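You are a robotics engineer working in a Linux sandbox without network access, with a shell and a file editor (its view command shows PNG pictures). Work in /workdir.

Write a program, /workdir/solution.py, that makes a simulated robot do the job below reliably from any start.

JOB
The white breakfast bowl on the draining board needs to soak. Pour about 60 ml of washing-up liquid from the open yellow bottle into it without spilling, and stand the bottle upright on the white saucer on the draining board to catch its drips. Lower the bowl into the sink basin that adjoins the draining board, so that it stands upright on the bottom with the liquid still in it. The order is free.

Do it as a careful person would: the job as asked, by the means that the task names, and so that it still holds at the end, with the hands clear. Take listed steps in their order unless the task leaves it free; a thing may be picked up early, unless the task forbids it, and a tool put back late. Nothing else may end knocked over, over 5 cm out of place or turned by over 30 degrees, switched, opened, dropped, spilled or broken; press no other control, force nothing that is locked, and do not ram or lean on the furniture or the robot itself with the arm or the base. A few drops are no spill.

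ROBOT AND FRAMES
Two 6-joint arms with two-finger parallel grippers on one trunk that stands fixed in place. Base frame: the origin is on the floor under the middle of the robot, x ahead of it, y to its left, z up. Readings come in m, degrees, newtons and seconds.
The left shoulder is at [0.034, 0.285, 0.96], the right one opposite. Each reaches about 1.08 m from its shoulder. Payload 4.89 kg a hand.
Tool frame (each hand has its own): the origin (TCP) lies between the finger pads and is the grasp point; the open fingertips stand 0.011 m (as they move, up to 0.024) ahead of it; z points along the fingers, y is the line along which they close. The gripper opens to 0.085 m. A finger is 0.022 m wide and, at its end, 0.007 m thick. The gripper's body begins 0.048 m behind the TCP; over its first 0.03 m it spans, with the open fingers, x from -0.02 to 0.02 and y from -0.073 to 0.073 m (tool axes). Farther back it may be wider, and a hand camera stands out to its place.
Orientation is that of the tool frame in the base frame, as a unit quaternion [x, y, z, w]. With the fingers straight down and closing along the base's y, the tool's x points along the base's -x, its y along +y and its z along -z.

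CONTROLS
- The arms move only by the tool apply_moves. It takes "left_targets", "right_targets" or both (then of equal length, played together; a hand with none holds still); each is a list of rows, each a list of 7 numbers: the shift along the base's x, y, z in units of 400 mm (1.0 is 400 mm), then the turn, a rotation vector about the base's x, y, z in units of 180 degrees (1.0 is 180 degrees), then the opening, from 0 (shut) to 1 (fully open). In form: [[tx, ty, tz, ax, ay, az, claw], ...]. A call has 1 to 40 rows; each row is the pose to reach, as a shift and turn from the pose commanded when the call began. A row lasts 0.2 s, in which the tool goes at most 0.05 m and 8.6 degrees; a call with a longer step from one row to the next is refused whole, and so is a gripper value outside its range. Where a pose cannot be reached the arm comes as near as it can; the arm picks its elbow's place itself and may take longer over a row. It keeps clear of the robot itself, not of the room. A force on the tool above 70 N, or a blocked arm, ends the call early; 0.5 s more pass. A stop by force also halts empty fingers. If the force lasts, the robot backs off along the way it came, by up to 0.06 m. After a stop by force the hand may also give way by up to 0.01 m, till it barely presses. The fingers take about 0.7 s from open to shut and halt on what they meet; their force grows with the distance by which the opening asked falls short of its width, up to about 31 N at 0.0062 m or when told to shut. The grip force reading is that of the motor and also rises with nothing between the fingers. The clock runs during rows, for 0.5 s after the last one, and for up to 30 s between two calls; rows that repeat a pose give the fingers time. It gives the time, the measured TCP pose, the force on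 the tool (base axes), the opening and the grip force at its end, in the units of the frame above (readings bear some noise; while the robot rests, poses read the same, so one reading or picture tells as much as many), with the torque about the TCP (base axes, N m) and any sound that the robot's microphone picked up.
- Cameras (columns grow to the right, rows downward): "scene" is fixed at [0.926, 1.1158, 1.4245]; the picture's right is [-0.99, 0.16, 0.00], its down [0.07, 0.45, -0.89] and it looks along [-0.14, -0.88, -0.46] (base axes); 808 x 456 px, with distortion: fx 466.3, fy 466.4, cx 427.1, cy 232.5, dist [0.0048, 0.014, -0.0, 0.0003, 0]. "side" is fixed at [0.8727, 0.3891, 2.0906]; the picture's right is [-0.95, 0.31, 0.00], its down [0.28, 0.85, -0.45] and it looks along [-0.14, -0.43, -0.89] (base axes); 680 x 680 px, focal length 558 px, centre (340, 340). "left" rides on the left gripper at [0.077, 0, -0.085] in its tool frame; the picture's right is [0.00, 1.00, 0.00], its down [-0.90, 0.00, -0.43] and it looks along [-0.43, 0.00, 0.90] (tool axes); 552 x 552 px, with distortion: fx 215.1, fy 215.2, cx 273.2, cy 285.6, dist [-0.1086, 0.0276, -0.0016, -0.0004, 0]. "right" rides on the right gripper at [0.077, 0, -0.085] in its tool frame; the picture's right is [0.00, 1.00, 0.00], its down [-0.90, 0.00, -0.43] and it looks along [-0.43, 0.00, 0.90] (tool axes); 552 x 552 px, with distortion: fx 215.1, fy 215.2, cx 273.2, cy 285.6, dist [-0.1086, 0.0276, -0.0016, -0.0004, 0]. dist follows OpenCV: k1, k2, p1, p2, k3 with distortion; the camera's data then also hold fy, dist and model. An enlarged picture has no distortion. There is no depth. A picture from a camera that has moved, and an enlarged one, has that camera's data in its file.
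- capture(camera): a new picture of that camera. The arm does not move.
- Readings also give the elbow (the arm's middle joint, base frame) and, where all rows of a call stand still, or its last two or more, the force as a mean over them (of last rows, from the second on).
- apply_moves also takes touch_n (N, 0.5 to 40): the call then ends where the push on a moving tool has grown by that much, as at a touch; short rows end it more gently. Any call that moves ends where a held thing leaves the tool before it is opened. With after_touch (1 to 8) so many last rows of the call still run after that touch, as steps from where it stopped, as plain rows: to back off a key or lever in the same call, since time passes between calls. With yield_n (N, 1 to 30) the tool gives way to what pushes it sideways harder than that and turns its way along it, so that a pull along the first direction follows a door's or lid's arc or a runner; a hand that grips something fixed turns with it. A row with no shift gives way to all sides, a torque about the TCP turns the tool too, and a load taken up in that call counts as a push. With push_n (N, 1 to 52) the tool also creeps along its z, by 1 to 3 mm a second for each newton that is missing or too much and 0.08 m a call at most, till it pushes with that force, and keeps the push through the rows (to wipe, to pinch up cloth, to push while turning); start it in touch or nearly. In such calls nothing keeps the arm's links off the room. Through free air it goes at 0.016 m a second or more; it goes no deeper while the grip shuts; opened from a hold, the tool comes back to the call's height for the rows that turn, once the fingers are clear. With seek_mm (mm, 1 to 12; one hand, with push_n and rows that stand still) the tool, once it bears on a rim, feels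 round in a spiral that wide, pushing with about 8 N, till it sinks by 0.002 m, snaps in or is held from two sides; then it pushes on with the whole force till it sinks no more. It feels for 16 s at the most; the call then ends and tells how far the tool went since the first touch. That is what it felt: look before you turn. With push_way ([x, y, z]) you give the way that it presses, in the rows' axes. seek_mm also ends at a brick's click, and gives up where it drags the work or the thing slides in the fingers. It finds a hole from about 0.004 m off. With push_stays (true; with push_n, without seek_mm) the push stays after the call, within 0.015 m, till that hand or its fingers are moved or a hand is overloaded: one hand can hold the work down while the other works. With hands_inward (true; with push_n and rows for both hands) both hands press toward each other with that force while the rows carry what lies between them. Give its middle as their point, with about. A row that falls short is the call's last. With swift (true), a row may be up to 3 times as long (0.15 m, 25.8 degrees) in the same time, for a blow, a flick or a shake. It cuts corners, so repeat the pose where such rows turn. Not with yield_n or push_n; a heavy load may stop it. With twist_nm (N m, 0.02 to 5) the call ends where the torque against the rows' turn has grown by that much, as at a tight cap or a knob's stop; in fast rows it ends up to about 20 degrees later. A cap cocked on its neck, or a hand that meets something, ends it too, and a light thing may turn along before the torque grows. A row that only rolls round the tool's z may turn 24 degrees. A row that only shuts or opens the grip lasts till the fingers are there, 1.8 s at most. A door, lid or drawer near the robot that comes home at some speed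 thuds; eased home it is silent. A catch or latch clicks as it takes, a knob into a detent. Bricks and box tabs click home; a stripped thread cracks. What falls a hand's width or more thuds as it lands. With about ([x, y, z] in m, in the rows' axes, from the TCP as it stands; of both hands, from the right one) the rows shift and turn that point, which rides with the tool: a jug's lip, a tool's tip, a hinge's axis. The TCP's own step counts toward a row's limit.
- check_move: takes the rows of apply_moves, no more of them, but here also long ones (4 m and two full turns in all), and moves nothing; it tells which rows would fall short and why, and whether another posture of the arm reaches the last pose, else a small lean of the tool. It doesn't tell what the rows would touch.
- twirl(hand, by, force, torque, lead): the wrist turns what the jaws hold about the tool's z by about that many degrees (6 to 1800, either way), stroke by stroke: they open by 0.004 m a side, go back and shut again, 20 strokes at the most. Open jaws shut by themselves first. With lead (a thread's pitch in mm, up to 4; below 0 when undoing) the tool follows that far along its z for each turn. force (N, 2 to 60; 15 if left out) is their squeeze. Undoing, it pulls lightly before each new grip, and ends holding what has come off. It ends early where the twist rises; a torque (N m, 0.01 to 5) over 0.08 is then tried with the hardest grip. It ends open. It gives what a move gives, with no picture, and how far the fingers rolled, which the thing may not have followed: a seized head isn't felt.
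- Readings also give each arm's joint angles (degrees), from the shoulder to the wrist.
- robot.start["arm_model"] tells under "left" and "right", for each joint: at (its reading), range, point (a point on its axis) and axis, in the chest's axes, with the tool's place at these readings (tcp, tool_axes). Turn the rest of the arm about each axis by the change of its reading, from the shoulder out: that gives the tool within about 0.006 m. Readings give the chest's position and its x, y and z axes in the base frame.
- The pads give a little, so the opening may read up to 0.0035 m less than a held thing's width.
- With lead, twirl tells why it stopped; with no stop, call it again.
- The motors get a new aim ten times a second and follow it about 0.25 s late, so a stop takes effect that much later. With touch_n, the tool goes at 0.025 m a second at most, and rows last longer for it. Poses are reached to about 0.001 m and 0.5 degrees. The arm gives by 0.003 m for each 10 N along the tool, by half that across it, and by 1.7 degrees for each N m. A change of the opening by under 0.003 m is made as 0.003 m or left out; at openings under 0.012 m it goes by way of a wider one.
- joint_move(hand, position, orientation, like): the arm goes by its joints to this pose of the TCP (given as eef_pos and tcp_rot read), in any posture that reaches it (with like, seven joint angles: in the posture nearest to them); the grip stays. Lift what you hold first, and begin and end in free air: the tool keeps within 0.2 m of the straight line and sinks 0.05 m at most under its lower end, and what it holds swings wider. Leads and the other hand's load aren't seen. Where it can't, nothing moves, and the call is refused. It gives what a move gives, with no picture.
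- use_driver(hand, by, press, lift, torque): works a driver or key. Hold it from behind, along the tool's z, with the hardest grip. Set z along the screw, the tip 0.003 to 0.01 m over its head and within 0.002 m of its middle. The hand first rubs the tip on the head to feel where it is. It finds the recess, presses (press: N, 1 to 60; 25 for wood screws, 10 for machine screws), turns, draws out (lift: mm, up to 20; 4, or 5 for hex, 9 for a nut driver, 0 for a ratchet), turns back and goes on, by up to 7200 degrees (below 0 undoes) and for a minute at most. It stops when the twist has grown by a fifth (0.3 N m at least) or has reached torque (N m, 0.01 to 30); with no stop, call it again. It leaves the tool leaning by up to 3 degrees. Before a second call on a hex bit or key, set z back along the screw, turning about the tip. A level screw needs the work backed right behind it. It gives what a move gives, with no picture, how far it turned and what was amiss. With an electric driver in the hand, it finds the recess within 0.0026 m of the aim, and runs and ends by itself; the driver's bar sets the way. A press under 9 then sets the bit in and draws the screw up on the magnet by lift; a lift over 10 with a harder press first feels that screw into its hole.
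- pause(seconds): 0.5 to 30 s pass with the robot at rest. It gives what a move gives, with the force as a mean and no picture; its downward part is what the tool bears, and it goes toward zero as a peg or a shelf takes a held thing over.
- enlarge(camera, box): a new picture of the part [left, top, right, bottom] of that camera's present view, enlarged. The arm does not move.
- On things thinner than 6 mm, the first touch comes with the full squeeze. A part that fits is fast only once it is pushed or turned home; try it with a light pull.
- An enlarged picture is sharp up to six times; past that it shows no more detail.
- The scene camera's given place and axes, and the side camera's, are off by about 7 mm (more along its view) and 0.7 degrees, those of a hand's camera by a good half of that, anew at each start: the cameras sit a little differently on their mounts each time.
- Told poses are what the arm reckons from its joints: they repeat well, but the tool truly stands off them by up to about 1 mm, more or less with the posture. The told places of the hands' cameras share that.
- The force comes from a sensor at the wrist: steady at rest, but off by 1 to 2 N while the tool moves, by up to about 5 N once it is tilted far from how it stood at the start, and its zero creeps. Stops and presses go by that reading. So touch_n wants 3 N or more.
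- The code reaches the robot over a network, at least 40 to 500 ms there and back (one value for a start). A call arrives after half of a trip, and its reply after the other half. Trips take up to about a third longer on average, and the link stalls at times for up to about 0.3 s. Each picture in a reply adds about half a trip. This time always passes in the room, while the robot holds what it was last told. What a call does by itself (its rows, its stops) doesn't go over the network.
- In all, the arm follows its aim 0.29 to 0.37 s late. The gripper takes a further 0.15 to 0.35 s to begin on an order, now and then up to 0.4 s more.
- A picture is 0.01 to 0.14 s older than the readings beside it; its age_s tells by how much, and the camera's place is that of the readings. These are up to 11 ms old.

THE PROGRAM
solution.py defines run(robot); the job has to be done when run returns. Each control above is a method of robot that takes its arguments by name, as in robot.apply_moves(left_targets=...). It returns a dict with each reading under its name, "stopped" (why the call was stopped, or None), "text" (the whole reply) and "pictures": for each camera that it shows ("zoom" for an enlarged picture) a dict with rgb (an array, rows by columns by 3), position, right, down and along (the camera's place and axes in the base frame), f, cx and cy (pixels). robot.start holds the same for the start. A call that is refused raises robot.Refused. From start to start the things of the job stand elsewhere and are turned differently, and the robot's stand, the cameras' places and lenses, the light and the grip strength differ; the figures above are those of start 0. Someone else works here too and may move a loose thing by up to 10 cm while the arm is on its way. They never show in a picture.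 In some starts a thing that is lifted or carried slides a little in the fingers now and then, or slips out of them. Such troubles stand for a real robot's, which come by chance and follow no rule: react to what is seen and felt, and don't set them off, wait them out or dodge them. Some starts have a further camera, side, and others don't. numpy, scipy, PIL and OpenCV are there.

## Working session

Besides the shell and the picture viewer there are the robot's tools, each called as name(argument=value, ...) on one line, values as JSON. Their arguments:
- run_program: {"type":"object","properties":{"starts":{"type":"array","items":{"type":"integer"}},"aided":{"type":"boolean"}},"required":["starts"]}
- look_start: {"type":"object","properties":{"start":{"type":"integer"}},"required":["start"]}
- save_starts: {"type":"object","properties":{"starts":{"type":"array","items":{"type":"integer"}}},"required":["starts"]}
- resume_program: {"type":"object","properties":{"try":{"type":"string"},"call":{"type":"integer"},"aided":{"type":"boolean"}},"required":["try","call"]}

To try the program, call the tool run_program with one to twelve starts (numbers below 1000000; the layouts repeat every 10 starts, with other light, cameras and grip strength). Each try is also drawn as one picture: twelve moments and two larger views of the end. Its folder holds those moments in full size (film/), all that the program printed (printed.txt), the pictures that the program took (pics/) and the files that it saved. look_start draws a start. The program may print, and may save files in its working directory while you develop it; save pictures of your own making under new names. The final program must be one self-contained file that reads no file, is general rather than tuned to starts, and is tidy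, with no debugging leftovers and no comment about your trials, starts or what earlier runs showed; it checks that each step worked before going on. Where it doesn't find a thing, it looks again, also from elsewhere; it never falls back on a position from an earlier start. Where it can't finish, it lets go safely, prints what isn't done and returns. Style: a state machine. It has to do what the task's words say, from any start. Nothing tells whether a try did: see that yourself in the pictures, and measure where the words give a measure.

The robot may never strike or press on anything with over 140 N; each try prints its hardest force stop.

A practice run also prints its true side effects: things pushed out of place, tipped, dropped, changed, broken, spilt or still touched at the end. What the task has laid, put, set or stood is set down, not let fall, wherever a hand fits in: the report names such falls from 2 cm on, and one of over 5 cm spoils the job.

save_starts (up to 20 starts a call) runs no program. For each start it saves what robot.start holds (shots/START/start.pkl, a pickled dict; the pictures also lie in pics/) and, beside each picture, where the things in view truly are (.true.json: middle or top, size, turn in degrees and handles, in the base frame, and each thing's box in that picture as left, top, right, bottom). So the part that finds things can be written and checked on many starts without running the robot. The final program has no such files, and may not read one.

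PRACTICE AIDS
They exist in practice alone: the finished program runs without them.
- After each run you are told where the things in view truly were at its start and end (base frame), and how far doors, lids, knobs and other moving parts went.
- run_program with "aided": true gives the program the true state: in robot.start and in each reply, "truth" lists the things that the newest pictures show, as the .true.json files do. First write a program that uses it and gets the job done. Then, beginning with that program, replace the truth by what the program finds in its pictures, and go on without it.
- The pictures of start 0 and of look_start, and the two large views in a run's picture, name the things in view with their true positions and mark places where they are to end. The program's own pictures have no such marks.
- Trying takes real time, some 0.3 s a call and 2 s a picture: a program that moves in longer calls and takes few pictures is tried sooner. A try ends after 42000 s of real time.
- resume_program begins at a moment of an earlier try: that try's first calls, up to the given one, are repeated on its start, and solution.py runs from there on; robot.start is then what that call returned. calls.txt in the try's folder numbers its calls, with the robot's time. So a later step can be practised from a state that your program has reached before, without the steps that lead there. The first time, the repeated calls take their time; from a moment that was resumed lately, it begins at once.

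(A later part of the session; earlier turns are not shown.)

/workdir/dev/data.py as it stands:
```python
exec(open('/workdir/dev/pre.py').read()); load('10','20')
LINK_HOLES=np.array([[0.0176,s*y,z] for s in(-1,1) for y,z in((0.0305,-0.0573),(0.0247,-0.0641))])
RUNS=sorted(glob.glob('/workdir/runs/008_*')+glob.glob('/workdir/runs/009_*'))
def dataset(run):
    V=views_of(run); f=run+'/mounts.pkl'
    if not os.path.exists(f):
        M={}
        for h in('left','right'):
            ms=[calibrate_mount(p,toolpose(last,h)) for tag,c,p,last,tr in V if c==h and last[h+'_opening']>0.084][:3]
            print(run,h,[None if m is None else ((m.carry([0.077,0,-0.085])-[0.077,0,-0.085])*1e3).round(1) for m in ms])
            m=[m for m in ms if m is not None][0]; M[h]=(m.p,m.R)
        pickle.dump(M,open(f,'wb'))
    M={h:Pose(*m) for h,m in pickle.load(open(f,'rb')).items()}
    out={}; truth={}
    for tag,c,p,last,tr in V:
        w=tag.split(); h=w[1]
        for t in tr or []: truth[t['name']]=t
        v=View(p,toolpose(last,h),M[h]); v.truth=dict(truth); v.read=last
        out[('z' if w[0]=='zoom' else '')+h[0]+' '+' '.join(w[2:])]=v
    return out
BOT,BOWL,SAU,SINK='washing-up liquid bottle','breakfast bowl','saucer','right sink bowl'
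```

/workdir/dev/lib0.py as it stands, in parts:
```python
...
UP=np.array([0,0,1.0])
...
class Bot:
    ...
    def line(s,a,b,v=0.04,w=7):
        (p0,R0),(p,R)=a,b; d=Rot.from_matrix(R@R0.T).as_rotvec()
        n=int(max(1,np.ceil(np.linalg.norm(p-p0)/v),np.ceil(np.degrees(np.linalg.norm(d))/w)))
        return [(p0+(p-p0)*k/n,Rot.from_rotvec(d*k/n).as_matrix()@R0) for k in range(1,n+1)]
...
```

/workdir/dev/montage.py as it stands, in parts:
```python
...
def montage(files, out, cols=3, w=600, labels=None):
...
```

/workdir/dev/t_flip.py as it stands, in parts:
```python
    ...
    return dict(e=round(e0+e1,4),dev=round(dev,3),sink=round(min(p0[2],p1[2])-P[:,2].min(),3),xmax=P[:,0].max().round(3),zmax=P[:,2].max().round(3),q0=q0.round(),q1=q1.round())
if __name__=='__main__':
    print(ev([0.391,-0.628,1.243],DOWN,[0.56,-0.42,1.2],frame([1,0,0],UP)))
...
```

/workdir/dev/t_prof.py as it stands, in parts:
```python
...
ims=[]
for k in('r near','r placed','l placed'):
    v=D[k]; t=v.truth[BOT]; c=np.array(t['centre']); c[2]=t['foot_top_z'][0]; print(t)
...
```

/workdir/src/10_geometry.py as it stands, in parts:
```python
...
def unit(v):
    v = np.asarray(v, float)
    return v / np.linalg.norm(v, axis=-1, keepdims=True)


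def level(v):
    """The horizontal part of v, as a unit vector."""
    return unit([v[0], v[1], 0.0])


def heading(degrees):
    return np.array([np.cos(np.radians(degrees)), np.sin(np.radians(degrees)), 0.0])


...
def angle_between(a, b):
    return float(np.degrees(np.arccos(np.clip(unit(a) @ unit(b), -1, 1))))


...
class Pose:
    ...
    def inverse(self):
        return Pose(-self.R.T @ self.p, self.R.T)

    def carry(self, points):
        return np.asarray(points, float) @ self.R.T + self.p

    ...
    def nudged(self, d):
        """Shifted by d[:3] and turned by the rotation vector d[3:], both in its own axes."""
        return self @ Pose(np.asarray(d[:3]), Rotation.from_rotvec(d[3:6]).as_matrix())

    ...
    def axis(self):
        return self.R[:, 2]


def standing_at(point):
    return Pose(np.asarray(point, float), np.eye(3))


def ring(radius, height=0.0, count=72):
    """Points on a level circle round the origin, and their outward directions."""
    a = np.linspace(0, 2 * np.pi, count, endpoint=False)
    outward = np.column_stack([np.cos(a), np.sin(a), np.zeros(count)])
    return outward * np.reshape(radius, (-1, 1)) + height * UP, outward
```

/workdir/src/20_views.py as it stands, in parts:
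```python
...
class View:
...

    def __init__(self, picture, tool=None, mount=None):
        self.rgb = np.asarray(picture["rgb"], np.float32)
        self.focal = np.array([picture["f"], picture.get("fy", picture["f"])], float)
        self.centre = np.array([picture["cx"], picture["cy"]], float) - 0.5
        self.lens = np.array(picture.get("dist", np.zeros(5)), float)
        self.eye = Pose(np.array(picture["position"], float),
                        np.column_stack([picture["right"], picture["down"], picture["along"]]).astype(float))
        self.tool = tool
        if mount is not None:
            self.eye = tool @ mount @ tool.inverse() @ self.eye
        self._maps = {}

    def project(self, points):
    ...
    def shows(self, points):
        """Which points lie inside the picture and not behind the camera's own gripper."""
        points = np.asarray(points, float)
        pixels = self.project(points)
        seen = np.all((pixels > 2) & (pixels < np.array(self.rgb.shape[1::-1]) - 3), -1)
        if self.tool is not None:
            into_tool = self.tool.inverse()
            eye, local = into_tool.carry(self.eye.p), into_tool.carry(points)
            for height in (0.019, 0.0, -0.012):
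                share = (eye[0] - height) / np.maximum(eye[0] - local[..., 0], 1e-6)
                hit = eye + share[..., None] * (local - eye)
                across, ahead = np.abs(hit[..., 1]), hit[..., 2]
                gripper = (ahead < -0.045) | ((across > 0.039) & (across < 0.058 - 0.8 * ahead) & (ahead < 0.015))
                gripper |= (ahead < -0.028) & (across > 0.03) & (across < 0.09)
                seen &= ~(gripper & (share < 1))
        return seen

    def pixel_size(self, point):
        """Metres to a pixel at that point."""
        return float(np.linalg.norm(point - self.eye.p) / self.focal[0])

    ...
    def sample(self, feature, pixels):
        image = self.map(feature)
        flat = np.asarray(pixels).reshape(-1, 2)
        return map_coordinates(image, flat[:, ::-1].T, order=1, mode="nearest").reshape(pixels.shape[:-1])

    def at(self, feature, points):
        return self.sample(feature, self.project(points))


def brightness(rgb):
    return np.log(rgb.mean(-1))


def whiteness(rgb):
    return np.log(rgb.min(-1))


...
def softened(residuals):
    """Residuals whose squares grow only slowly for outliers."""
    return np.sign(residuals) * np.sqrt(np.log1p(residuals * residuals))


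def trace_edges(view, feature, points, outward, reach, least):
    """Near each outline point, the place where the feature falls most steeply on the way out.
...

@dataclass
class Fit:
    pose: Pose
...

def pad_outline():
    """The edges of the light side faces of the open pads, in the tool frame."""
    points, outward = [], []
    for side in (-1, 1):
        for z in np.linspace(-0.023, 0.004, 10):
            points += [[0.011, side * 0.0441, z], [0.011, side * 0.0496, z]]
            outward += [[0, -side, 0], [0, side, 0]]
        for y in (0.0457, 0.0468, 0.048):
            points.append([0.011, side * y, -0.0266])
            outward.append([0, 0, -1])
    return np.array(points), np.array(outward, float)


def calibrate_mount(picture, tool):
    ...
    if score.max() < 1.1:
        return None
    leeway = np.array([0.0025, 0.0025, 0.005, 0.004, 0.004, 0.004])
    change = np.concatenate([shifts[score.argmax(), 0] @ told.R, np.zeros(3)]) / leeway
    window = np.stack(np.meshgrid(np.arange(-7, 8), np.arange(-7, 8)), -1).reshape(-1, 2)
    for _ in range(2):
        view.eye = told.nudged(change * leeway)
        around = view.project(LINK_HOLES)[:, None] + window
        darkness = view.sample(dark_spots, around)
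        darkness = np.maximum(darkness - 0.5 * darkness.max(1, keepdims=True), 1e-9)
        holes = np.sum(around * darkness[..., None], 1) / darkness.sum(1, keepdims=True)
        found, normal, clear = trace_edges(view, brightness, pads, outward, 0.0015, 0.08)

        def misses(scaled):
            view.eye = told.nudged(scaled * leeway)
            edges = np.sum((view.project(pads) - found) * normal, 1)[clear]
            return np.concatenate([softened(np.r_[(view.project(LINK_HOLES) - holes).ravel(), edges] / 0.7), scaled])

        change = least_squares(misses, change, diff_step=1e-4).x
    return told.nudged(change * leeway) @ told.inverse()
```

View /workdir/view/a.png

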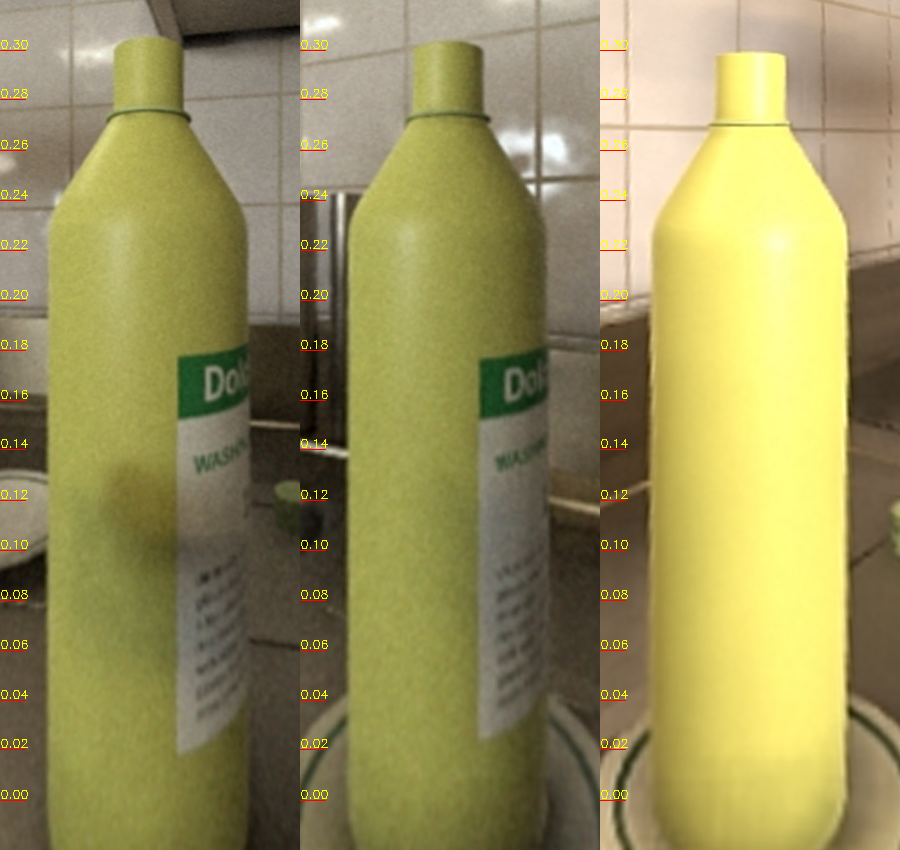

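```bash
cd /workdir && cat > dev/t_m.py <<'EOF'
exec(open('/workdir/dev/data.py').read())
key=sys.argv[1]; out=sys.argv[2]; w=int(sys.argv[3]) if len(sys.argv)>3 else 390
ims=[];lab=[]
for r in RUNS:
    D=dataset(r)
    if key in D: ims.append(D[key].rgb.astype(np.uint8)[...,::-1].copy()); lab.append(r[-11:])
montage(ims,out,5,w,lab)
EOF
python3 dev/t_m.py 'l basin' view/a.png; python3 dev/t_m.py 'l survey' view/b.png;  python3 dev/t_m.py 'r survey' view/c.png
```

```text
(no output)
```

View /workdir/view/a.png

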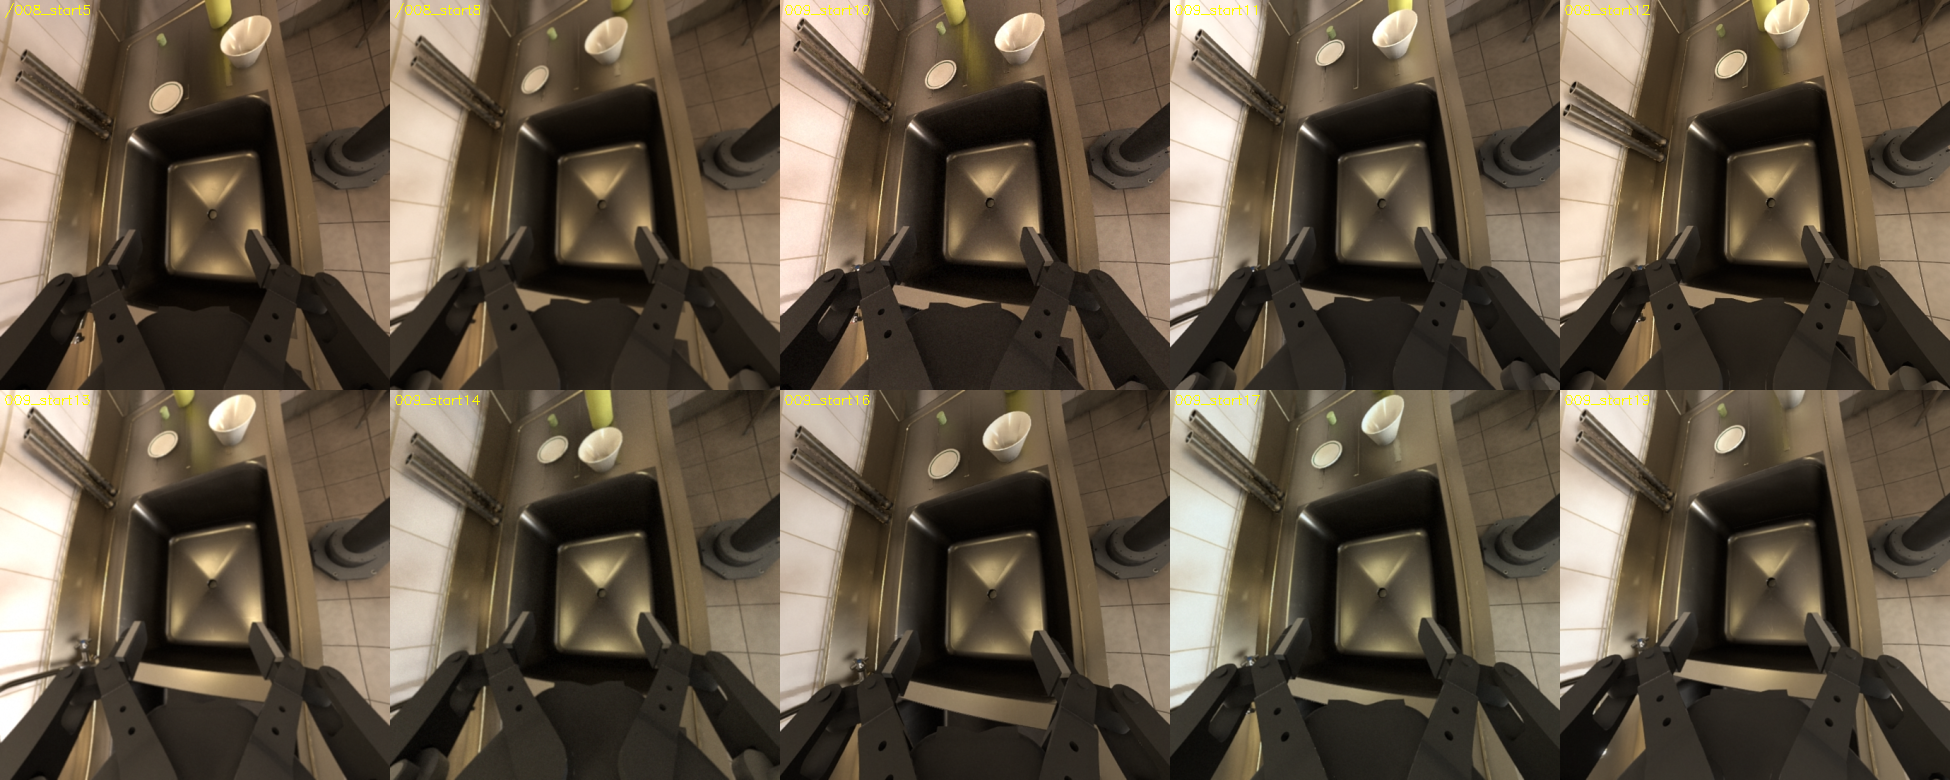

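View /workdir/view/b.png

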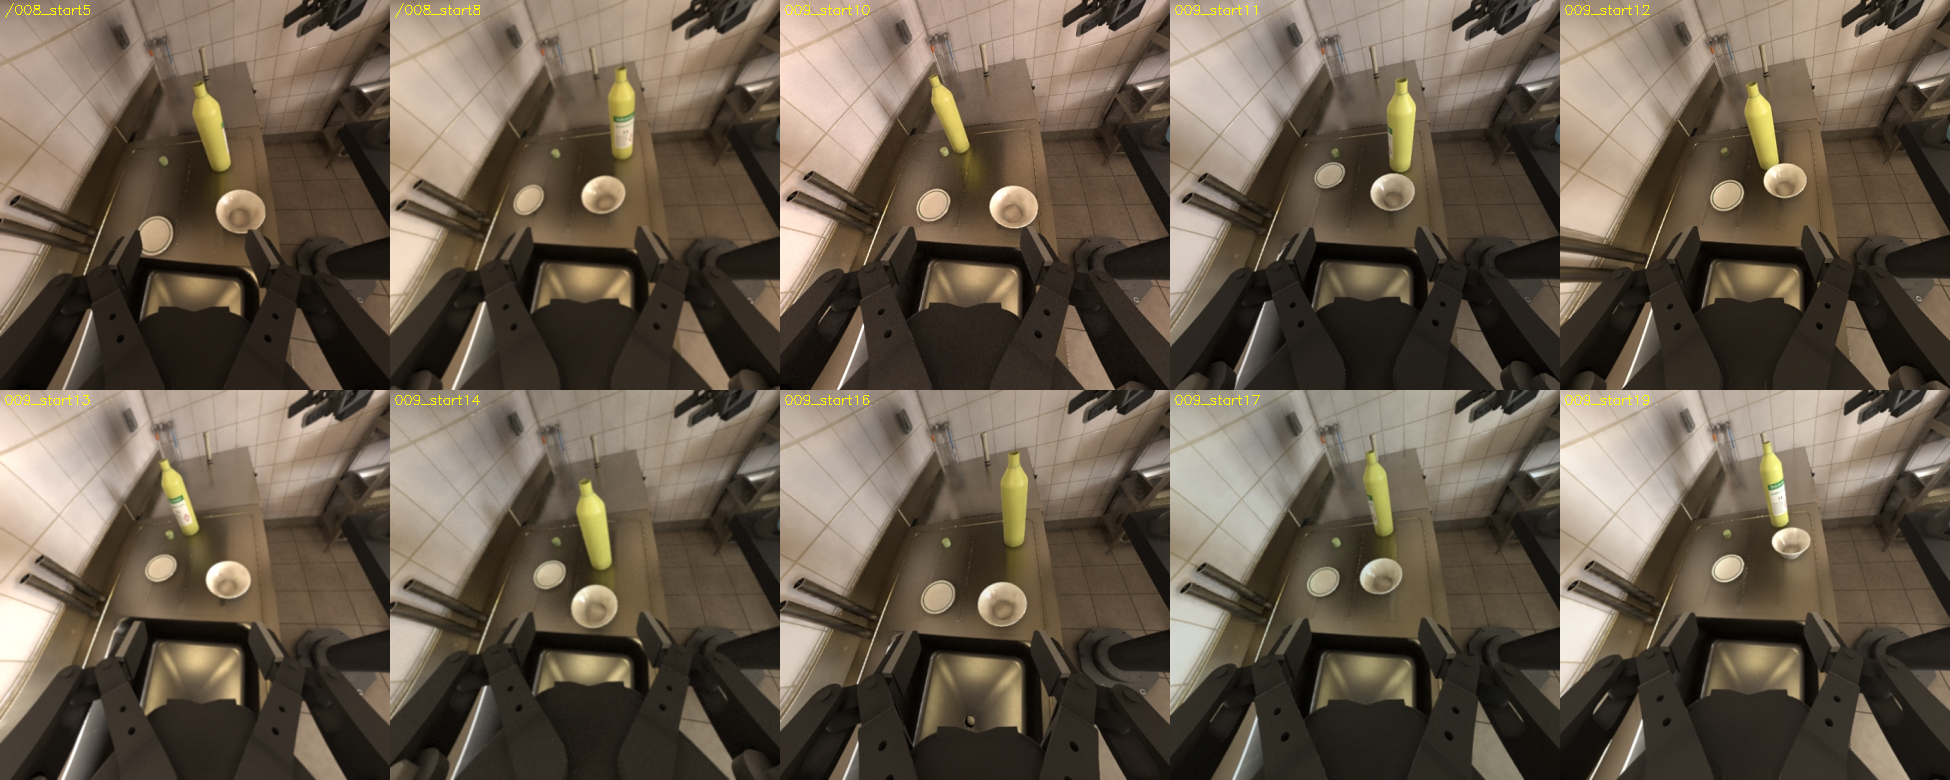

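View /workdir/view/c.png

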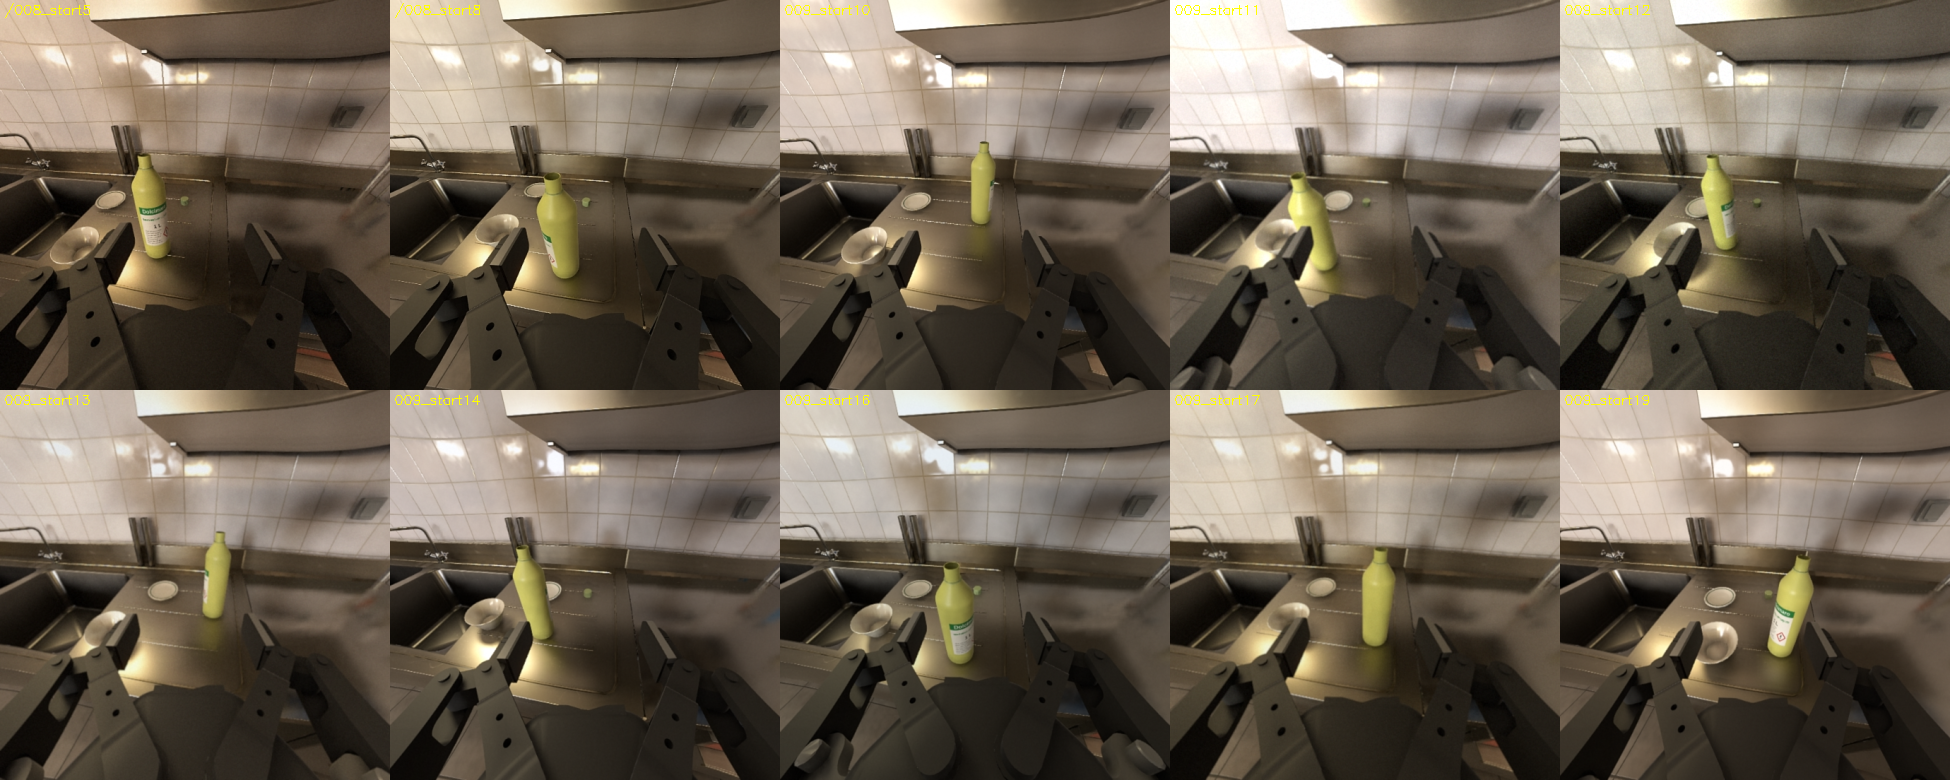

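```bash
cd /workdir && cat > dev/t_rect.py <<'EOF'
exec(open('/workdir/dev/data.py').read())
def rect(v,c,half,res,tick):
    X,Y=np.meshgrid(np.arange(half,-half,-res),np.arange(half,-half,-res),indexing='ij')
    px=v.project(c+np.stack([X,Y,0*X],-1)).astype(np.float32)
    im=cv2.remap(v.rgb,px[...,0],px[...,1],cv2.INTER_CUBIC).clip(0,255); im=(255*(im/255)**0.6).astype(np.uint8)[...,::-1].copy()
    n=im.shape[0]
    for h in np.arange(-int(half/tick),int(half/tick)+1)*tick:
        y=int((half-h)/res); cv2.line(im,(n//2-5,y),(n//2+5,y),(0,0,255),1); cv2.line(im,(y,n//2-5),(y,n//2+5),(0,0,255),1)
    return im
D=dataset('/workdir/runs/009_start13'); v=D['l basin']; c=np.array(v.truth[SINK]['top']); print(v.truth[SINK])
ims=[rect(v,c+0.32*UP,0.36,0.0012,0.05),rect(v,c,0.36,0.0012,0.05)]
D=dataset('/workdir/runs/009_start10'); v=D['zl saucer']; c=np.array(v.truth[SAU]['centre']); c[2]=0.896
ims.append(rect(v,c,0.09,0.0003,0.01))
cv2.imwrite('view/a.png',np.hstack([i[:600,:600] for i in ims]))
EOF
python3 dev/t_rect.py
```

```text
{'name': 'right sink bowl', 'top': [0.885, 0.315, 0.56], 'size': [0.54, 0.43], 'yaw': -90.0}
```

View /workdir/view/a.png

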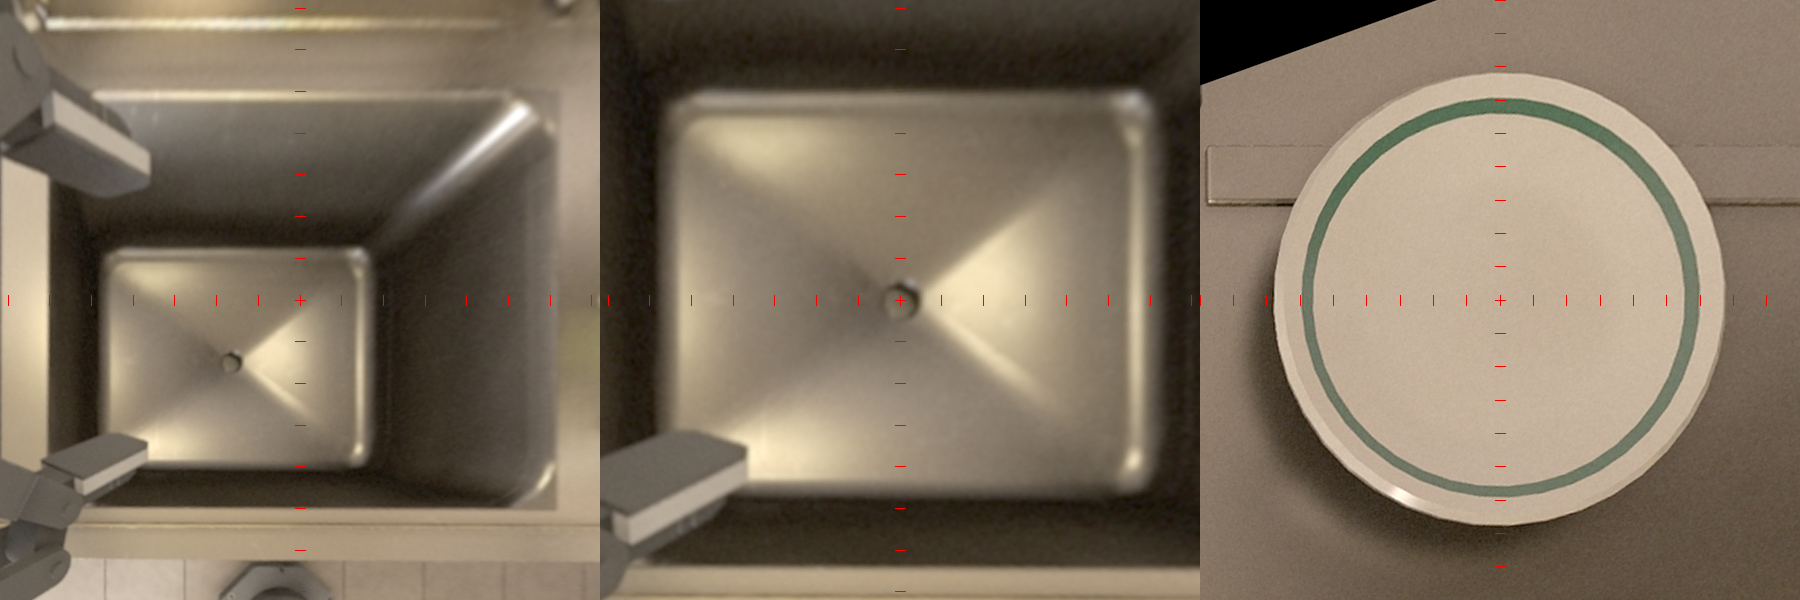

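```bash
cd /workdir && python3 - <<'EOF'
s=open('src/20_views.py').read()
a=s.index('@dataclass\nclass Fit:'); b=s.index('def pad_outline')
s=s[:a]+s[b:]
s=s.replace('''    def __init__(self, picture, tool=None, mount=None):''','''    def __init__(self, picture, tool=None, mount=None, opening=OPEN):''')
s=s.replace('''        self.tool = tool
''','''        self.tool, self.opening = tool, opening
''')
s=s.replace('''            for height in (0.019, 0.0, -0.012):
''','''            gap, stretch = self.opening / 2, 0.013 * np.sqrt(max(0.0, 1 - self.opening / OPEN))
            for height in (0.019, 0.0, -0.012):
''')
s=s.replace('''                across, ahead = np.abs(hit[..., 1]), hit[..., 2]
                gripper = (ahead < -0.045) | ((across > 0.039) & (across < 0.058 - 0.8 * ahead) & (ahead < 0.015))
                gripper |= (ahead < -0.028) & (across > 0.03) & (across < 0.09)
                seen &= ~(gripper & (share < 1))
''','''                across, ahead = np.abs(hit[..., 1]) - gap, hit[..., 2] - stretch
                finger = (across > -0.0035) & (across < 0.0155 - 0.8 * ahead) & (ahead < 0.015)
                link = (across > -0.0125) & (across < 0.05) & (ahead < -0.028)
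                seen &= ~((finger | link | (ahead < -0.045)) & (share < 1))
''')
s=s.replace('''def whiteness(rgb):''','''def darkness(rgb):
    return -brightness(rgb)


def whiteness(rgb):''')
s=s.replace('''        darkness = view.sample(dark_spots, around)
        darkness = np.maximum(darkness - 0.5 * darkness.max(1, keepdims=True), 1e-9)
        holes = np.sum(around * darkness[..., None], 1) / darkness.sum(1, keepdims=True)
''','''        weight = view.sample(dark_spots, around)
        weight = np.maximum(weight - 0.5 * weight.max(1, keepdims=True), 1e-9)
        holes = np.sum(around * weight[..., None], 1) / weight.sum(1, keepdims=True)
''')
open('src/20_views.py','w').write(s)
EOF
cat > src/30_things.py <<'EOF'
# ---------------------------------------------------------------- things
# Each thing has a frame of its own: the origin in the middle of its foot, z up along its axis.

def flank(eye, low, high, count):
    """Outline points and normals of a round side between two (height, radius) pairs, seen from the eye."""
    slope = (high[1] - low[1]) / (high[0] - low[0])
    cosine = (low[1] + slope * (eye[2] - low[0])) / max(np.hypot(eye[0], eye[1]), 1e-9)
    if abs(cosine) >= 1:
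        return np.zeros((2, 0, 3))
    bearings = np.degrees(np.arctan2(eye[1], eye[0]) + np.array([-1, 1]) * np.arccos(cosine))
    return np.array([[radius * heading(bearing) + height * UP, unit(heading(bearing) - slope * UP)]
                     for bearing in bearings for height, radius in np.linspace(low, high, count)]).swapaxes(0, 1)


def brim(eye, height, radius, slope, facing, count):
    """Outline points and normals of the top (facing 1) or bottom (facing -1) edge of a round side."""
    points, radial = ring(radius, height, count)
    side = radial - slope * UP
    side_faces, end_faces = np.sum(side * (eye - points), 1), facing * (eye[2] - height)
    outward = unit(abs(end_faces) * side + np.abs(side_faces)[:, None] * facing * UP + 1e-12)
    return np.array([points, outward])[:, side_faces * end_faces < 0]


def bottle_outline(eye):
    """The stretch where the label may lie is left out."""
    return np.concatenate([brim(eye, 0.003, BOTTLE_RADIUS - 0.002, 0.0, -1, 20),
                           flank(eye, (0.012, BOTTLE_RADIUS), (0.042, BOTTLE_RADIUS), 5),
                           flank(eye, (0.185, BOTTLE_RADIUS), (0.222, BOTTLE_RADIUS), 8),
                           flank(eye, (0.236, 0.0347), (0.263, 0.0182), 8),
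                           flank(eye, (0.277, NECK_RADIUS), (0.294, NECK_RADIUS), 4),
                           brim(eye, BOTTLE_HEIGHT, NECK_RADIUS, 0.0, 1, 14)], 1)


def bowl_outline(eye):
    return np.concatenate([brim(eye, BOWL_HEIGHT, BOWL_RADIUS, BOWL_SLOPE, 1, 72),
                           flank(eye, (0.022, BOWL_RADIUS - BOWL_SLOPE * (BOWL_HEIGHT - 0.022)),
                                 (0.056, BOWL_RADIUS - BOWL_SLOPE * (BOWL_HEIGHT - 0.056)), 6)], 1)


def saucer_outline(eye):
    return brim(eye, SAUCER_HEIGHT, SAUCER_RADIUS, 1e3, 1, 60)


def basin_outline(eye):
    """The dark walls' upper edge, and their lower edge round the light floor."""
    points, outward = [], []
    for across, along in ((0, 1), (1, 0)):
        for side in (-1, 1):
            way = side * np.eye(3)[across]
            for share in np.linspace(-0.8, 0.8, 9):
                point = way * BASIN_HALF[across] + share * np.eye(3)[along] * BASIN_HALF[along]
                points += [point + BASIN_DEPTH * UP, point - 0.008 * way]
                outward += [way, -way]
    return np.array([points, outward])


@dataclass(frozen=True)
class Shape:
    outline: Callable  # from the eye's place to outline points and normals, all in the thing's frame
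    feature: Callable  # a quality of the pixels that falls on the way out over the outline
    contrast: float  # a plain fall of that quality
    margin: float  # how far the outline may be off while searching, m
    pivot: float  # the height of the point that is best known when the thing leans, m
    leeway: tuple  # the expected error of a rough place (m) and lean (radians)


BOTTLE = Shape(bottle_outline, yellowness, 0.3, 0.014, 0.18, (0.02, 0.02, 0.003, 0.06, 0.06, 0))
BOWL = Shape(bowl_outline, whiteness, 0.4, 0.008, BOWL_HEIGHT, (0.02, 0.02, 0.002, 0.03, 0.03, 0))
SAUCER = Shape(saucer_outline, whiteness, 0.4, 0.007, SAUCER_HEIGHT, (0.02, 0.02, 0.0015, 0.03, 0.03, 0))
BASIN = Shape(basin_outline, darkness, 0.5, 0.02, BASIN_DEPTH, (0.03, 0.03, 0.004, 0, 0, 0.03))


@dataclass
class Fit:
    pose: Pose
    support: float  # the share of the visible outline that lies on edges
    visible: float  # the share of the outline that the best view shows

    @property
    def sound(self):
        return self.support > 0.6 and self.visible > 0.35


def fit_outline(shape, views, guess, leeway=None, reach=None):
    """Move a thing's pose from its guess till the outline that it casts lies on the pictures' edges."""
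    leeway = np.array(shape.leeway if leeway is None else leeway, float)
    pivot = standing_at(shape.pivot * UP)

    def moved(scaled):
        return (guess @ pivot).nudged(scaled * leeway) @ pivot.inverse()

    def misses(scaled):
        trial = moved(scaled)
        return np.concatenate([np.sum((view.project(trial.carry(points)) - found) * normal, 1) / slack
                               for view, points, found, normal, slack in edges])

    change = np.zeros(6)
    for span in (reach or shape.margin) * np.array([1.2, 0.7, 0.35, 0.15]):
        pose, edges, shown = moved(change), [], []
        for view in views:
            points, outward = shape.outline(pose.inverse().carry(view.eye.p))
            found, normal, clear = trace_edges(view, shape.feature, pose.carry(points), outward @ pose.R.T,
                                               max(span, 0.002), 0.2 * shape.contrast)
            slack = max(0.6, max(0.2 * span, 0.0004) / view.pixel_size(pose.carry(pivot.p)))
            edges.append((view, points[clear], found[clear], normal[clear], slack))
            shown.append(view.shows(pose.carry(points)))
        change = least_squares(lambda scaled: np.concatenate([softened(misses(scaled)), scaled]),
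                               change, max_nfev=12, xtol=1e-3, ftol=1e-3, diff_step=1e-4).x
    support = np.sum(np.abs(misses(change)) < 2.5) / max(1, sum(np.sum(seen) for seen in shown))
    return Fit(moved(change), float(support), max(float(np.mean(seen)) for seen in shown))


def likely_places(shape, views, middle, half):
    """The places within half (x, y) of the middle where the pictures best show the thing's outline, upright."""
    step = shape.margin
    cell = np.stack(np.meshgrid(np.arange(-3.5, 4) * step, np.arange(-3.5, 4) * step, [0.0]), -1).reshape(-1, 1, 3)
    counts = np.ceil(np.asarray(half) / (4 * step)).astype(int)
    places, scores = [], []
    for index in np.ndindex(*counts):
        centre = middle + np.append((np.array(index) - (counts - 1) / 2) * 8 * step, 0.0)
        score = 0.0
        for view in views:
            points, outward = shape.outline(view.eye.p - centre)
            points = centre + cell + points
            fall = view.at(shape.feature, points - step * outward) - view.at(shape.feature, points + step * outward)
            score += np.mean(np.clip(fall / shape.contrast, -0.5, 1) * view.shows(points), 1)
        places.append(centre + cell[:, 0])
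        scores.append(score)
    places, scores = np.concatenate(places), np.concatenate(scores)
    for _ in range(4):
        best = places[scores.argmax()]
        yield best
        scores[np.linalg.norm(places - best, axis=1) < 4 * step] = -np.inf


def locate(shape, views, middle, half):
    """The pose of a standing thing in that area, or None."""
    fits = [fit_outline(shape, views, standing_at(place)) for place in likely_places(shape, views, middle, half)]
    fits = [fit for fit in fits if fit.sound and angle_between(fit.pose.axis, UP) < 10]
    return max(fits, key=lambda fit: fit.support * min(fit.visible, 0.8)) if fits else None
EOF
cat > src/00_head.py <<'EOF'
"""Pour washing-up liquid into the bowl, stand the bottle on the saucer and lower the bowl into the basin."""

from dataclasses import dataclass
from typing import Callable

import cv2
import numpy as np
from scipy.ndimage import map_coordinates
from scipy.optimize import least_squares
from scipy.spatial.transform import Rotation

# The gripper and its camera, in the tool frame (m).
OPEN = 0.085
LINK_HOLES = np.array([[0.0176, side * y, z] for side in (-1, 1) for y, z in ((0.0305, -0.0573), (0.0247, -0.0641))])

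# The make of the things (m).
COUNTER_HEIGHT = 0.88
BASIN_HALF, BASIN_DEPTH = (0.25, 0.30), 0.32
BOTTLE_RADIUS, BOTTLE_HEIGHT, NECK_RADIUS = 0.039, 0.298, 0.0137
BOWL_RADIUS, BOWL_HEIGHT, BOWL_SLOPE = 0.0678, 0.064, 0.594
SAUCER_RADIUS, SAUCER_HEIGHT = 0.068, 0.016


EOF
sed -i "s/load('10','20')/load('00','10','20','30')/; /^LINK_HOLES/d; s/v=View(p,toolpose(last,h),M\[h\])/v=View(p,toolpose(last,h),M[h],last[h+'_opening'])/; s/^BOT,BOWL,SAU,SINK=/BOT,BWL,SAU,SINK=/" dev/data.py
cat > dev/t_find.py <<'EOF'
exec(open('/workdir/dev/data.py').read())
def rep(n,f,t,h,t0):
    if f is None: print('  ',n,'NONE'); return
    c=f.pose.carry([0,0,h]); tc=np.array(t.get('centre',t.get('top')))
    print('  %-14s err'%n,((c-tc)*1e3).round(1),'tilt %.1f/%s'%(angle_between(f.pose.axis,UP),t.get('tilt')),(np.degrees(f.pose.axis[:2])).round(1),'sup %.2f vis %.2f  %.1fs'%(f.support,f.visible,time.time()-t0))
if __name__=='__main__':
  for r in RUNS:
    D=dataset(r); print(r); T=D['l survey'].truth; mid=np.array([0.89,-0.25,0.881])
    t=time.time(); rep('bottle',locate(BOTTLE,[D['l survey'],D['r survey']],mid,(0.3,0.45)),T[BOT],0.149,t)
    t=time.time(); rep('bowl',locate(BOWL,[D['l survey'],D['l basin']],mid,(0.3,0.45)),T[BWL],0.032,t)
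    t=time.time(); rep('saucer',locate(SAUCER,[D['l survey'],D['l basin']],mid,(0.3,0.45)),T[SAU],0.008,t)
    t=time.time(); rep('basin',locate(BASIN,[D['l basin']],np.array([0.9,0.35,0.56]),(0.2,0.25)),T[SINK],0,t)
EOF
python3 dev/t_find.py
```

```text
/workdir/runs/008_start5
  bottle         err [0.8 4.5 0.9] tilt 5.6/6 [ 5.6 -0.4] sup 0.73 vis 1.00  0.5s
  bowl           err [1.1 0.8 0.5] tilt 1.3/0 [-0.5  1.2] sup 0.95 vis 1.00  0.7s
  saucer         err [-0.8  0.9  0.9] tilt 2.3/0 [-1.3  1.9] sup 0.97 vis 1.00  0.7s
  basin          err [6.  5.  2.8] tilt 0.0/None [0. 0.] sup 0.75 vis 0.71  0.2s
/workdir/runs/008_start8
  bottle         err [-1.4  1.1  0.7] tilt 0.6/1 [-0.5 -0.3] sup 0.79 vis 1.00  0.5s
  bowl           err [ 1.6  4.2 -3.2] tilt 1.4/3 [1.4 0.4] sup 0.79 vis 1.00  0.6s
  saucer         err [ 1.9  3.1 -4.2] tilt 2.0/2 [-0.7  1.9] sup 1.00 vis 1.00  0.6s
  basin          err [6.3 7.8 4.3] tilt 0.0/None [0. 0.] sup 0.72 vis 0.74  0.1s
/workdir/runs/009_start10
  bottle         err [-4.5  2.1 -0.3] tilt 2.6/1 [ 2.5 -0.7] sup 0.88 vis 1.00  0.4s
  bowl           err [ 0.3  0.1 -1.8] tilt 2.5/2 [-2.3  1.1] sup 0.98 vis 1.00  0.6s
  saucer         err [-0.   0.1 -0.3] tilt 1.9/0 [-1.4  1.2] sup 1.00 vis 1.00  0.6s
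  basin          err [5.4 5.6 2.5] tilt 0.0/None [0. 0.] sup 0.68 vis 0.74  0.1s
/workdir/runs/009_start11
  bottle         err [-1.2  0.9  3. ] tilt 2.4/3 [-2.3  0.7] sup 0.81 vis 1.00  0.4s
  bowl           err [ 1.3  0.1 -2.6] tilt 1.8/0 [-0.7  1.7] sup 0.98 vis 1.00  0.6s
  saucer         err [ 1.   0.3 -2.3] tilt 4.2/3 [-3.9  1.6] sup 1.00 vis 1.00  0.6s
  basin          err [6.2 6.1 1.2] tilt 0.0/None [0. 0.] sup 0.72 vis 0.75  0.1s
/workdir/runs/009_start12
  bottle         err [-2.5  1.9  1.6] tilt 1.2/0 [1.1 0.4] sup 0.86 vis 1.00  0.4s
  bowl           err [ 0.8  0.8 -0.6] tilt 3.8/4 [-3.5  1.4] sup 0.96 vis 1.00  0.6s
  saucer         err [ 0.2  0.8 -0.5] tilt 1.9/0 [-1.2  1.5] sup 1.00 vis 1.00  0.6s
  basin          err [5.  3.9 0.9] tilt 0.0/None [0. 0.] sup 0.74 vis 0.75  0.1s
/workdir/runs/009_start13
  bottle         err [-6.6  1.8  2.7] tilt 5.5/4 [ 5.5 -0.2] sup 0.83 vis 1.00  0.4s
  bowl           err [-0.7  0.3  1.2] tilt 4.1/4 [-3.5  2.1] sup 0.97 vis 1.00  0.6s
  saucer         err [-2.5 -0.7  2.3] tilt 5.0/2 [-4.   2.9] sup 1.00 vis 1.00  0.6s
  basin          err [ 4.7 -0.4  5.4] tilt 0.0/None [0. 0.] sup 0.78 vis 0.88  0.1s
/workdir/runs/009_start14
  bottle         err [4.3 5.  0.7] tilt 1.3/0 [-1.2 -0.4] sup 0.69 vis 1.00  0.4s
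  bowl           err [ 1.3  3.5 -1.3] tilt 1.5/0 [-1.5  0.3] sup 0.94 vis 1.00  0.6s
  saucer         err [ 0.5  2.  -2.2] tilt 4.7/2 [-3.9  2.6] sup 1.00 vis 1.00  0.6s
  basin          err [7.9 7.4 2.6] tilt 0.0/None [0. 0.] sup 0.71 vis 0.72  0.1s
/workdir/runs/009_start16
  bottle         err [-3.4 -2.1  5.7] tilt 1.1/2 [-0.7  0.8] sup 0.86 vis 1.00  0.4s
  bowl           err [-1.1 -1.2  0.4] tilt 1.9/0 [-0.4  1.9] sup 0.97 vis 1.00  0.6s
  saucer         err [-2.1 -1.3  0.8] tilt 2.1/0 [-1.   1.8] sup 1.00 vis 1.00  0.6s
  basin          err [2.9 1.  1.9] tilt 0.0/None [0. 0.] sup 0.74 vis 0.85  0.1s
/workdir/runs/009_start17
  bottle         err [-3.2  1.7  1.3] tilt 1.9/1 [ 1.8 -0.5] sup 0.87 vis 1.00  0.4s
  bowl           err [ 0.3 -0.6  0.5] tilt 2.8/2 [1.3 2.4] sup 0.98 vis 1.00  0.6s
  saucer         err [-0.8  0.4  1.1] tilt 5.0/3 [-4.6  2.1] sup 1.00 vis 1.00  0.6s
  basin          err [5.  2.7 2.4] tilt 0.0/None [0. 0.] sup 0.74 vis 0.75  0.1s
/workdir/runs/009_start19
  bottle         err [-4.7 -0.2  1.5] tilt 3.8/4 [ 3.3 -2. ] sup 0.84 vis 1.00  0.4s
  bowl           err [0.8 3.7 2.3] tilt 3.7/2 [-2.9  2.3] sup 1.00 vis 1.00  0.6s
  saucer         err [-1.9  0.7  0.7] tilt 2.7/0 [-1.6  2.1] sup 1.00 vis 1.00  0.6s
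  basin          err [3.6 1.4 4.8] tilt 0.0/None [0. 0.] sup 0.78 vis 0.82  0.1s
```

```bash
cd /workdir && cat > dev/t_fine.py <<'EOF'
exec(open('/workdir/dev/t_find.py').read().split("if __name__")[0])
rng=np.random.default_rng(0)
def at(t,h): return np.array(t['centre'])-h*UP
HELD=(0.004,0.004,0.012,0.05,0.05,0)
which=sys.argv[1]
for r in RUNS:
    D=dataset(r); print(r)
    def go(n,shape,keys,name,h,half=0.12,z=None):
        vs=[D[k] for k in keys]; T=vs[-1].truth[name]; m=at(T,h)+np.r_[rng.uniform(-.08,.08,2),0]
        if z: m[2]=z
        t=time.time(); f=locate(shape,vs,m,(half,half)); rep(n,f,T,h,t); return f
    if which=='bottle':
        f=go('near r',BOTTLE,['r near'],BOT,0.149,z=0.881)
        f=go('near r+l',BOTTLE,['l survey','r near'],BOT,0.149,z=0.881)
        t=time.time(); rep('around',fit_outline(BOTTLE,[D['r around']],f.pose,reach=0.006),D['r around'].truth[BOT],0.149,t)
        grip=D['r around'].tool.inverse()@f.pose
        for n,keys in(('held r',['r held']),('held r+l',['r held','l held']),('tilt r',['r tilted']),('tilt r+l',['r tilted','l tilted'])):
            if keys[0] not in D: continue
            t=time.time(); g=fit_outline(BOTTLE,[D[k] for k in keys],D[keys[0]].tool@grip,HELD); rep(n,g,D[keys[-1]].truth[BOT],0.149,t)
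        go('placed',BOTTLE,['l placed','r placed'],BOT,0.149,z=0.888)
    else:
        go('saucer z',SAUCER,['zl saucer'],SAU,0.008,z=0.881,half=0.09)
        go('saucer',SAUCER,['l saucer'],SAU,0.008,z=0.881)
        go('watch',BOWL,['l watch'],BWL,0.032,z=0.881)
        go('watch z',BOWL,['l watch','zl bowl'],BWL,0.032,z=0.881)
        go('far',BOWL,['l bowl far'],BWL,0.032,z=0.881)
        f=go('near',BOWL,['l bowl near'],BWL,0.032,z=0.881)
        v=D['l bowl held']; g=standing_at(at(v.truth[BWL],0.032)+[0.003,-0.003,0.002])
        t=time.time(); f=fit_outline(BOWL,[v],g,(0.005,0.005,0.005,0.08,0.08,0)); rep('held',f,v.truth[BWL],0.032,t)
        o=-level(v.tool.axis); print('       lean out/tangent',np.degrees([f.pose.axis@o,f.pose.axis@np.cross(UP,o)]).round(1))
        grip=v.tool.inverse()@f.pose
        for k in('l over basin','l in basin'):
            v=D[k]; t=time.time(); rep(k,fit_outline(BOWL,[v],v.tool@grip,(0.005,0.005,0.005,0.08,0.08,0)),v.truth[BWL],0.032,t)
        go('end',BOWL,['l end'],BWL,0.032,z=0.56)
EOF
python3 dev/t_fine.py bottle
```

```text
/workdir/runs/008_start5
  near r         err [-0.9  1.2  3.6] tilt 6.8/6 [ 6.8 -0.1] sup 0.91 vis 0.86  0.1s
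  near r+l       err [-1.1  1.3  3.3] tilt 6.4/6 [ 6.4 -0.2] sup 0.84 vis 1.00  0.2s
  around         err [-0.3  1.6  4.3] tilt 5.9/6 [ 5.8 -0.8] sup 0.91 vis 0.54  0.0s
  held r         err [1.5 2.2 5.3] tilt 5.7/5 [ 5.6 -0.5] sup 0.97 vis 0.53  0.0s
  held r+l       err [-0.9  3.5  3.9] tilt 6.5/5 [ 6.3 -1.7] sup 0.77 vis 1.00  0.0s
  placed         err [-0.2  1.5  1.4] tilt 0.5/0 [ 0.5 -0. ] sup 0.94 vis 1.00  0.2s
/workdir/runs/008_start8
  near r         err [-1.1 -0.   4.1] tilt 1.2/1 [1.2 0.3] sup 0.98 vis 0.91  0.1s
  near r+l       err [-1.9 -0.   2.2] tilt 0.2/1 [-0.1  0. ] sup 0.83 vis 1.00  0.2s
  around         err [-1.4  0.1  3.3] tilt 0.8/1 [-0.7 -0.3] sup 1.00 vis 0.50  0.0s
  held r         err [3.4 0.5 4.7] tilt 1.0/1 [-1.  -0.2] sup 1.00 vis 0.50  0.0s
  held r+l       err [ 1.1  1.7 -2.5] tilt 3.2/1 [-1.3 -2.9] sup 0.83 vis 1.00  0.0s
  placed         err [-2.3  0.5  0.3] tilt 2.5/2 [ 2.4 -0.4] sup 0.88 vis 1.00  0.2s
/workdir/runs/009_start10
  near r         err [-0.1  1.1  3.1] tilt 3.6/1 [ 3.5 -0.4] sup 0.98 vis 0.89  0.1s
  near r+l       err [-2.9  1.1  1.3] tilt 2.4/1 [ 2.3 -0.5] sup 0.90 vis 1.00  0.2s
  around         err [-2.   0.6  3.1] tilt 2.5/1 [ 2.4 -0.3] sup 0.95 vis 0.59  0.0s
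  held r         err [ 4.2 -0.1  4.2] tilt 0.4/1 [ 0.4 -0.1] sup 1.00 vis 0.59  0.0s
  held r+l       err [-0.7 -0.1  1.7] tilt 1.5/1 [ 1.4 -0.3] sup 0.82 vis 1.00  0.0s
  tilt r         err [1.4 3.9 0.9] tilt 54.7/55 [ 0.8 46.7] sup 1.00 vis 0.59  0.0s
  tilt r+l       err [0.8 4.  1.1] tilt 54.8/55 [ 1.4 46.8] sup 0.96 vis 0.59  0.0s
  placed         err [-1.2  0.6  0.6] tilt 0.1/0 [0.1 0. ] sup 0.96 vis 1.00  0.2s
/workdir/runs/009_start11
  near r         err [0.5 1.1 3.5] tilt 0.9/3 [-0.8  0.5] sup 1.00 vis 0.86  0.1s
   near r+l NONE
numpy/_core/fromnumeric.py:3860: RuntimeWarning: Mean of empty slice.
  return _methods._mean(a, axis=axis, dtype=dtype,
numpy/_core/_methods.py:136: RuntimeWarning: invalid value encountered in divide
  ret = um.true_divide(
Traceback (most recent call last):
  File "/workdir/dev/t_fine.py", line 15, in <module>
    t=time.time(); rep('around',fit_outline(BOTTLE,[D['r around']],f.pose,reach=0.006),D['r around'].truth[BOT],0.149,t)
                                                                   ^^^^^^
AttributeError: 'NoneType' object has no attribute 'pose'
```

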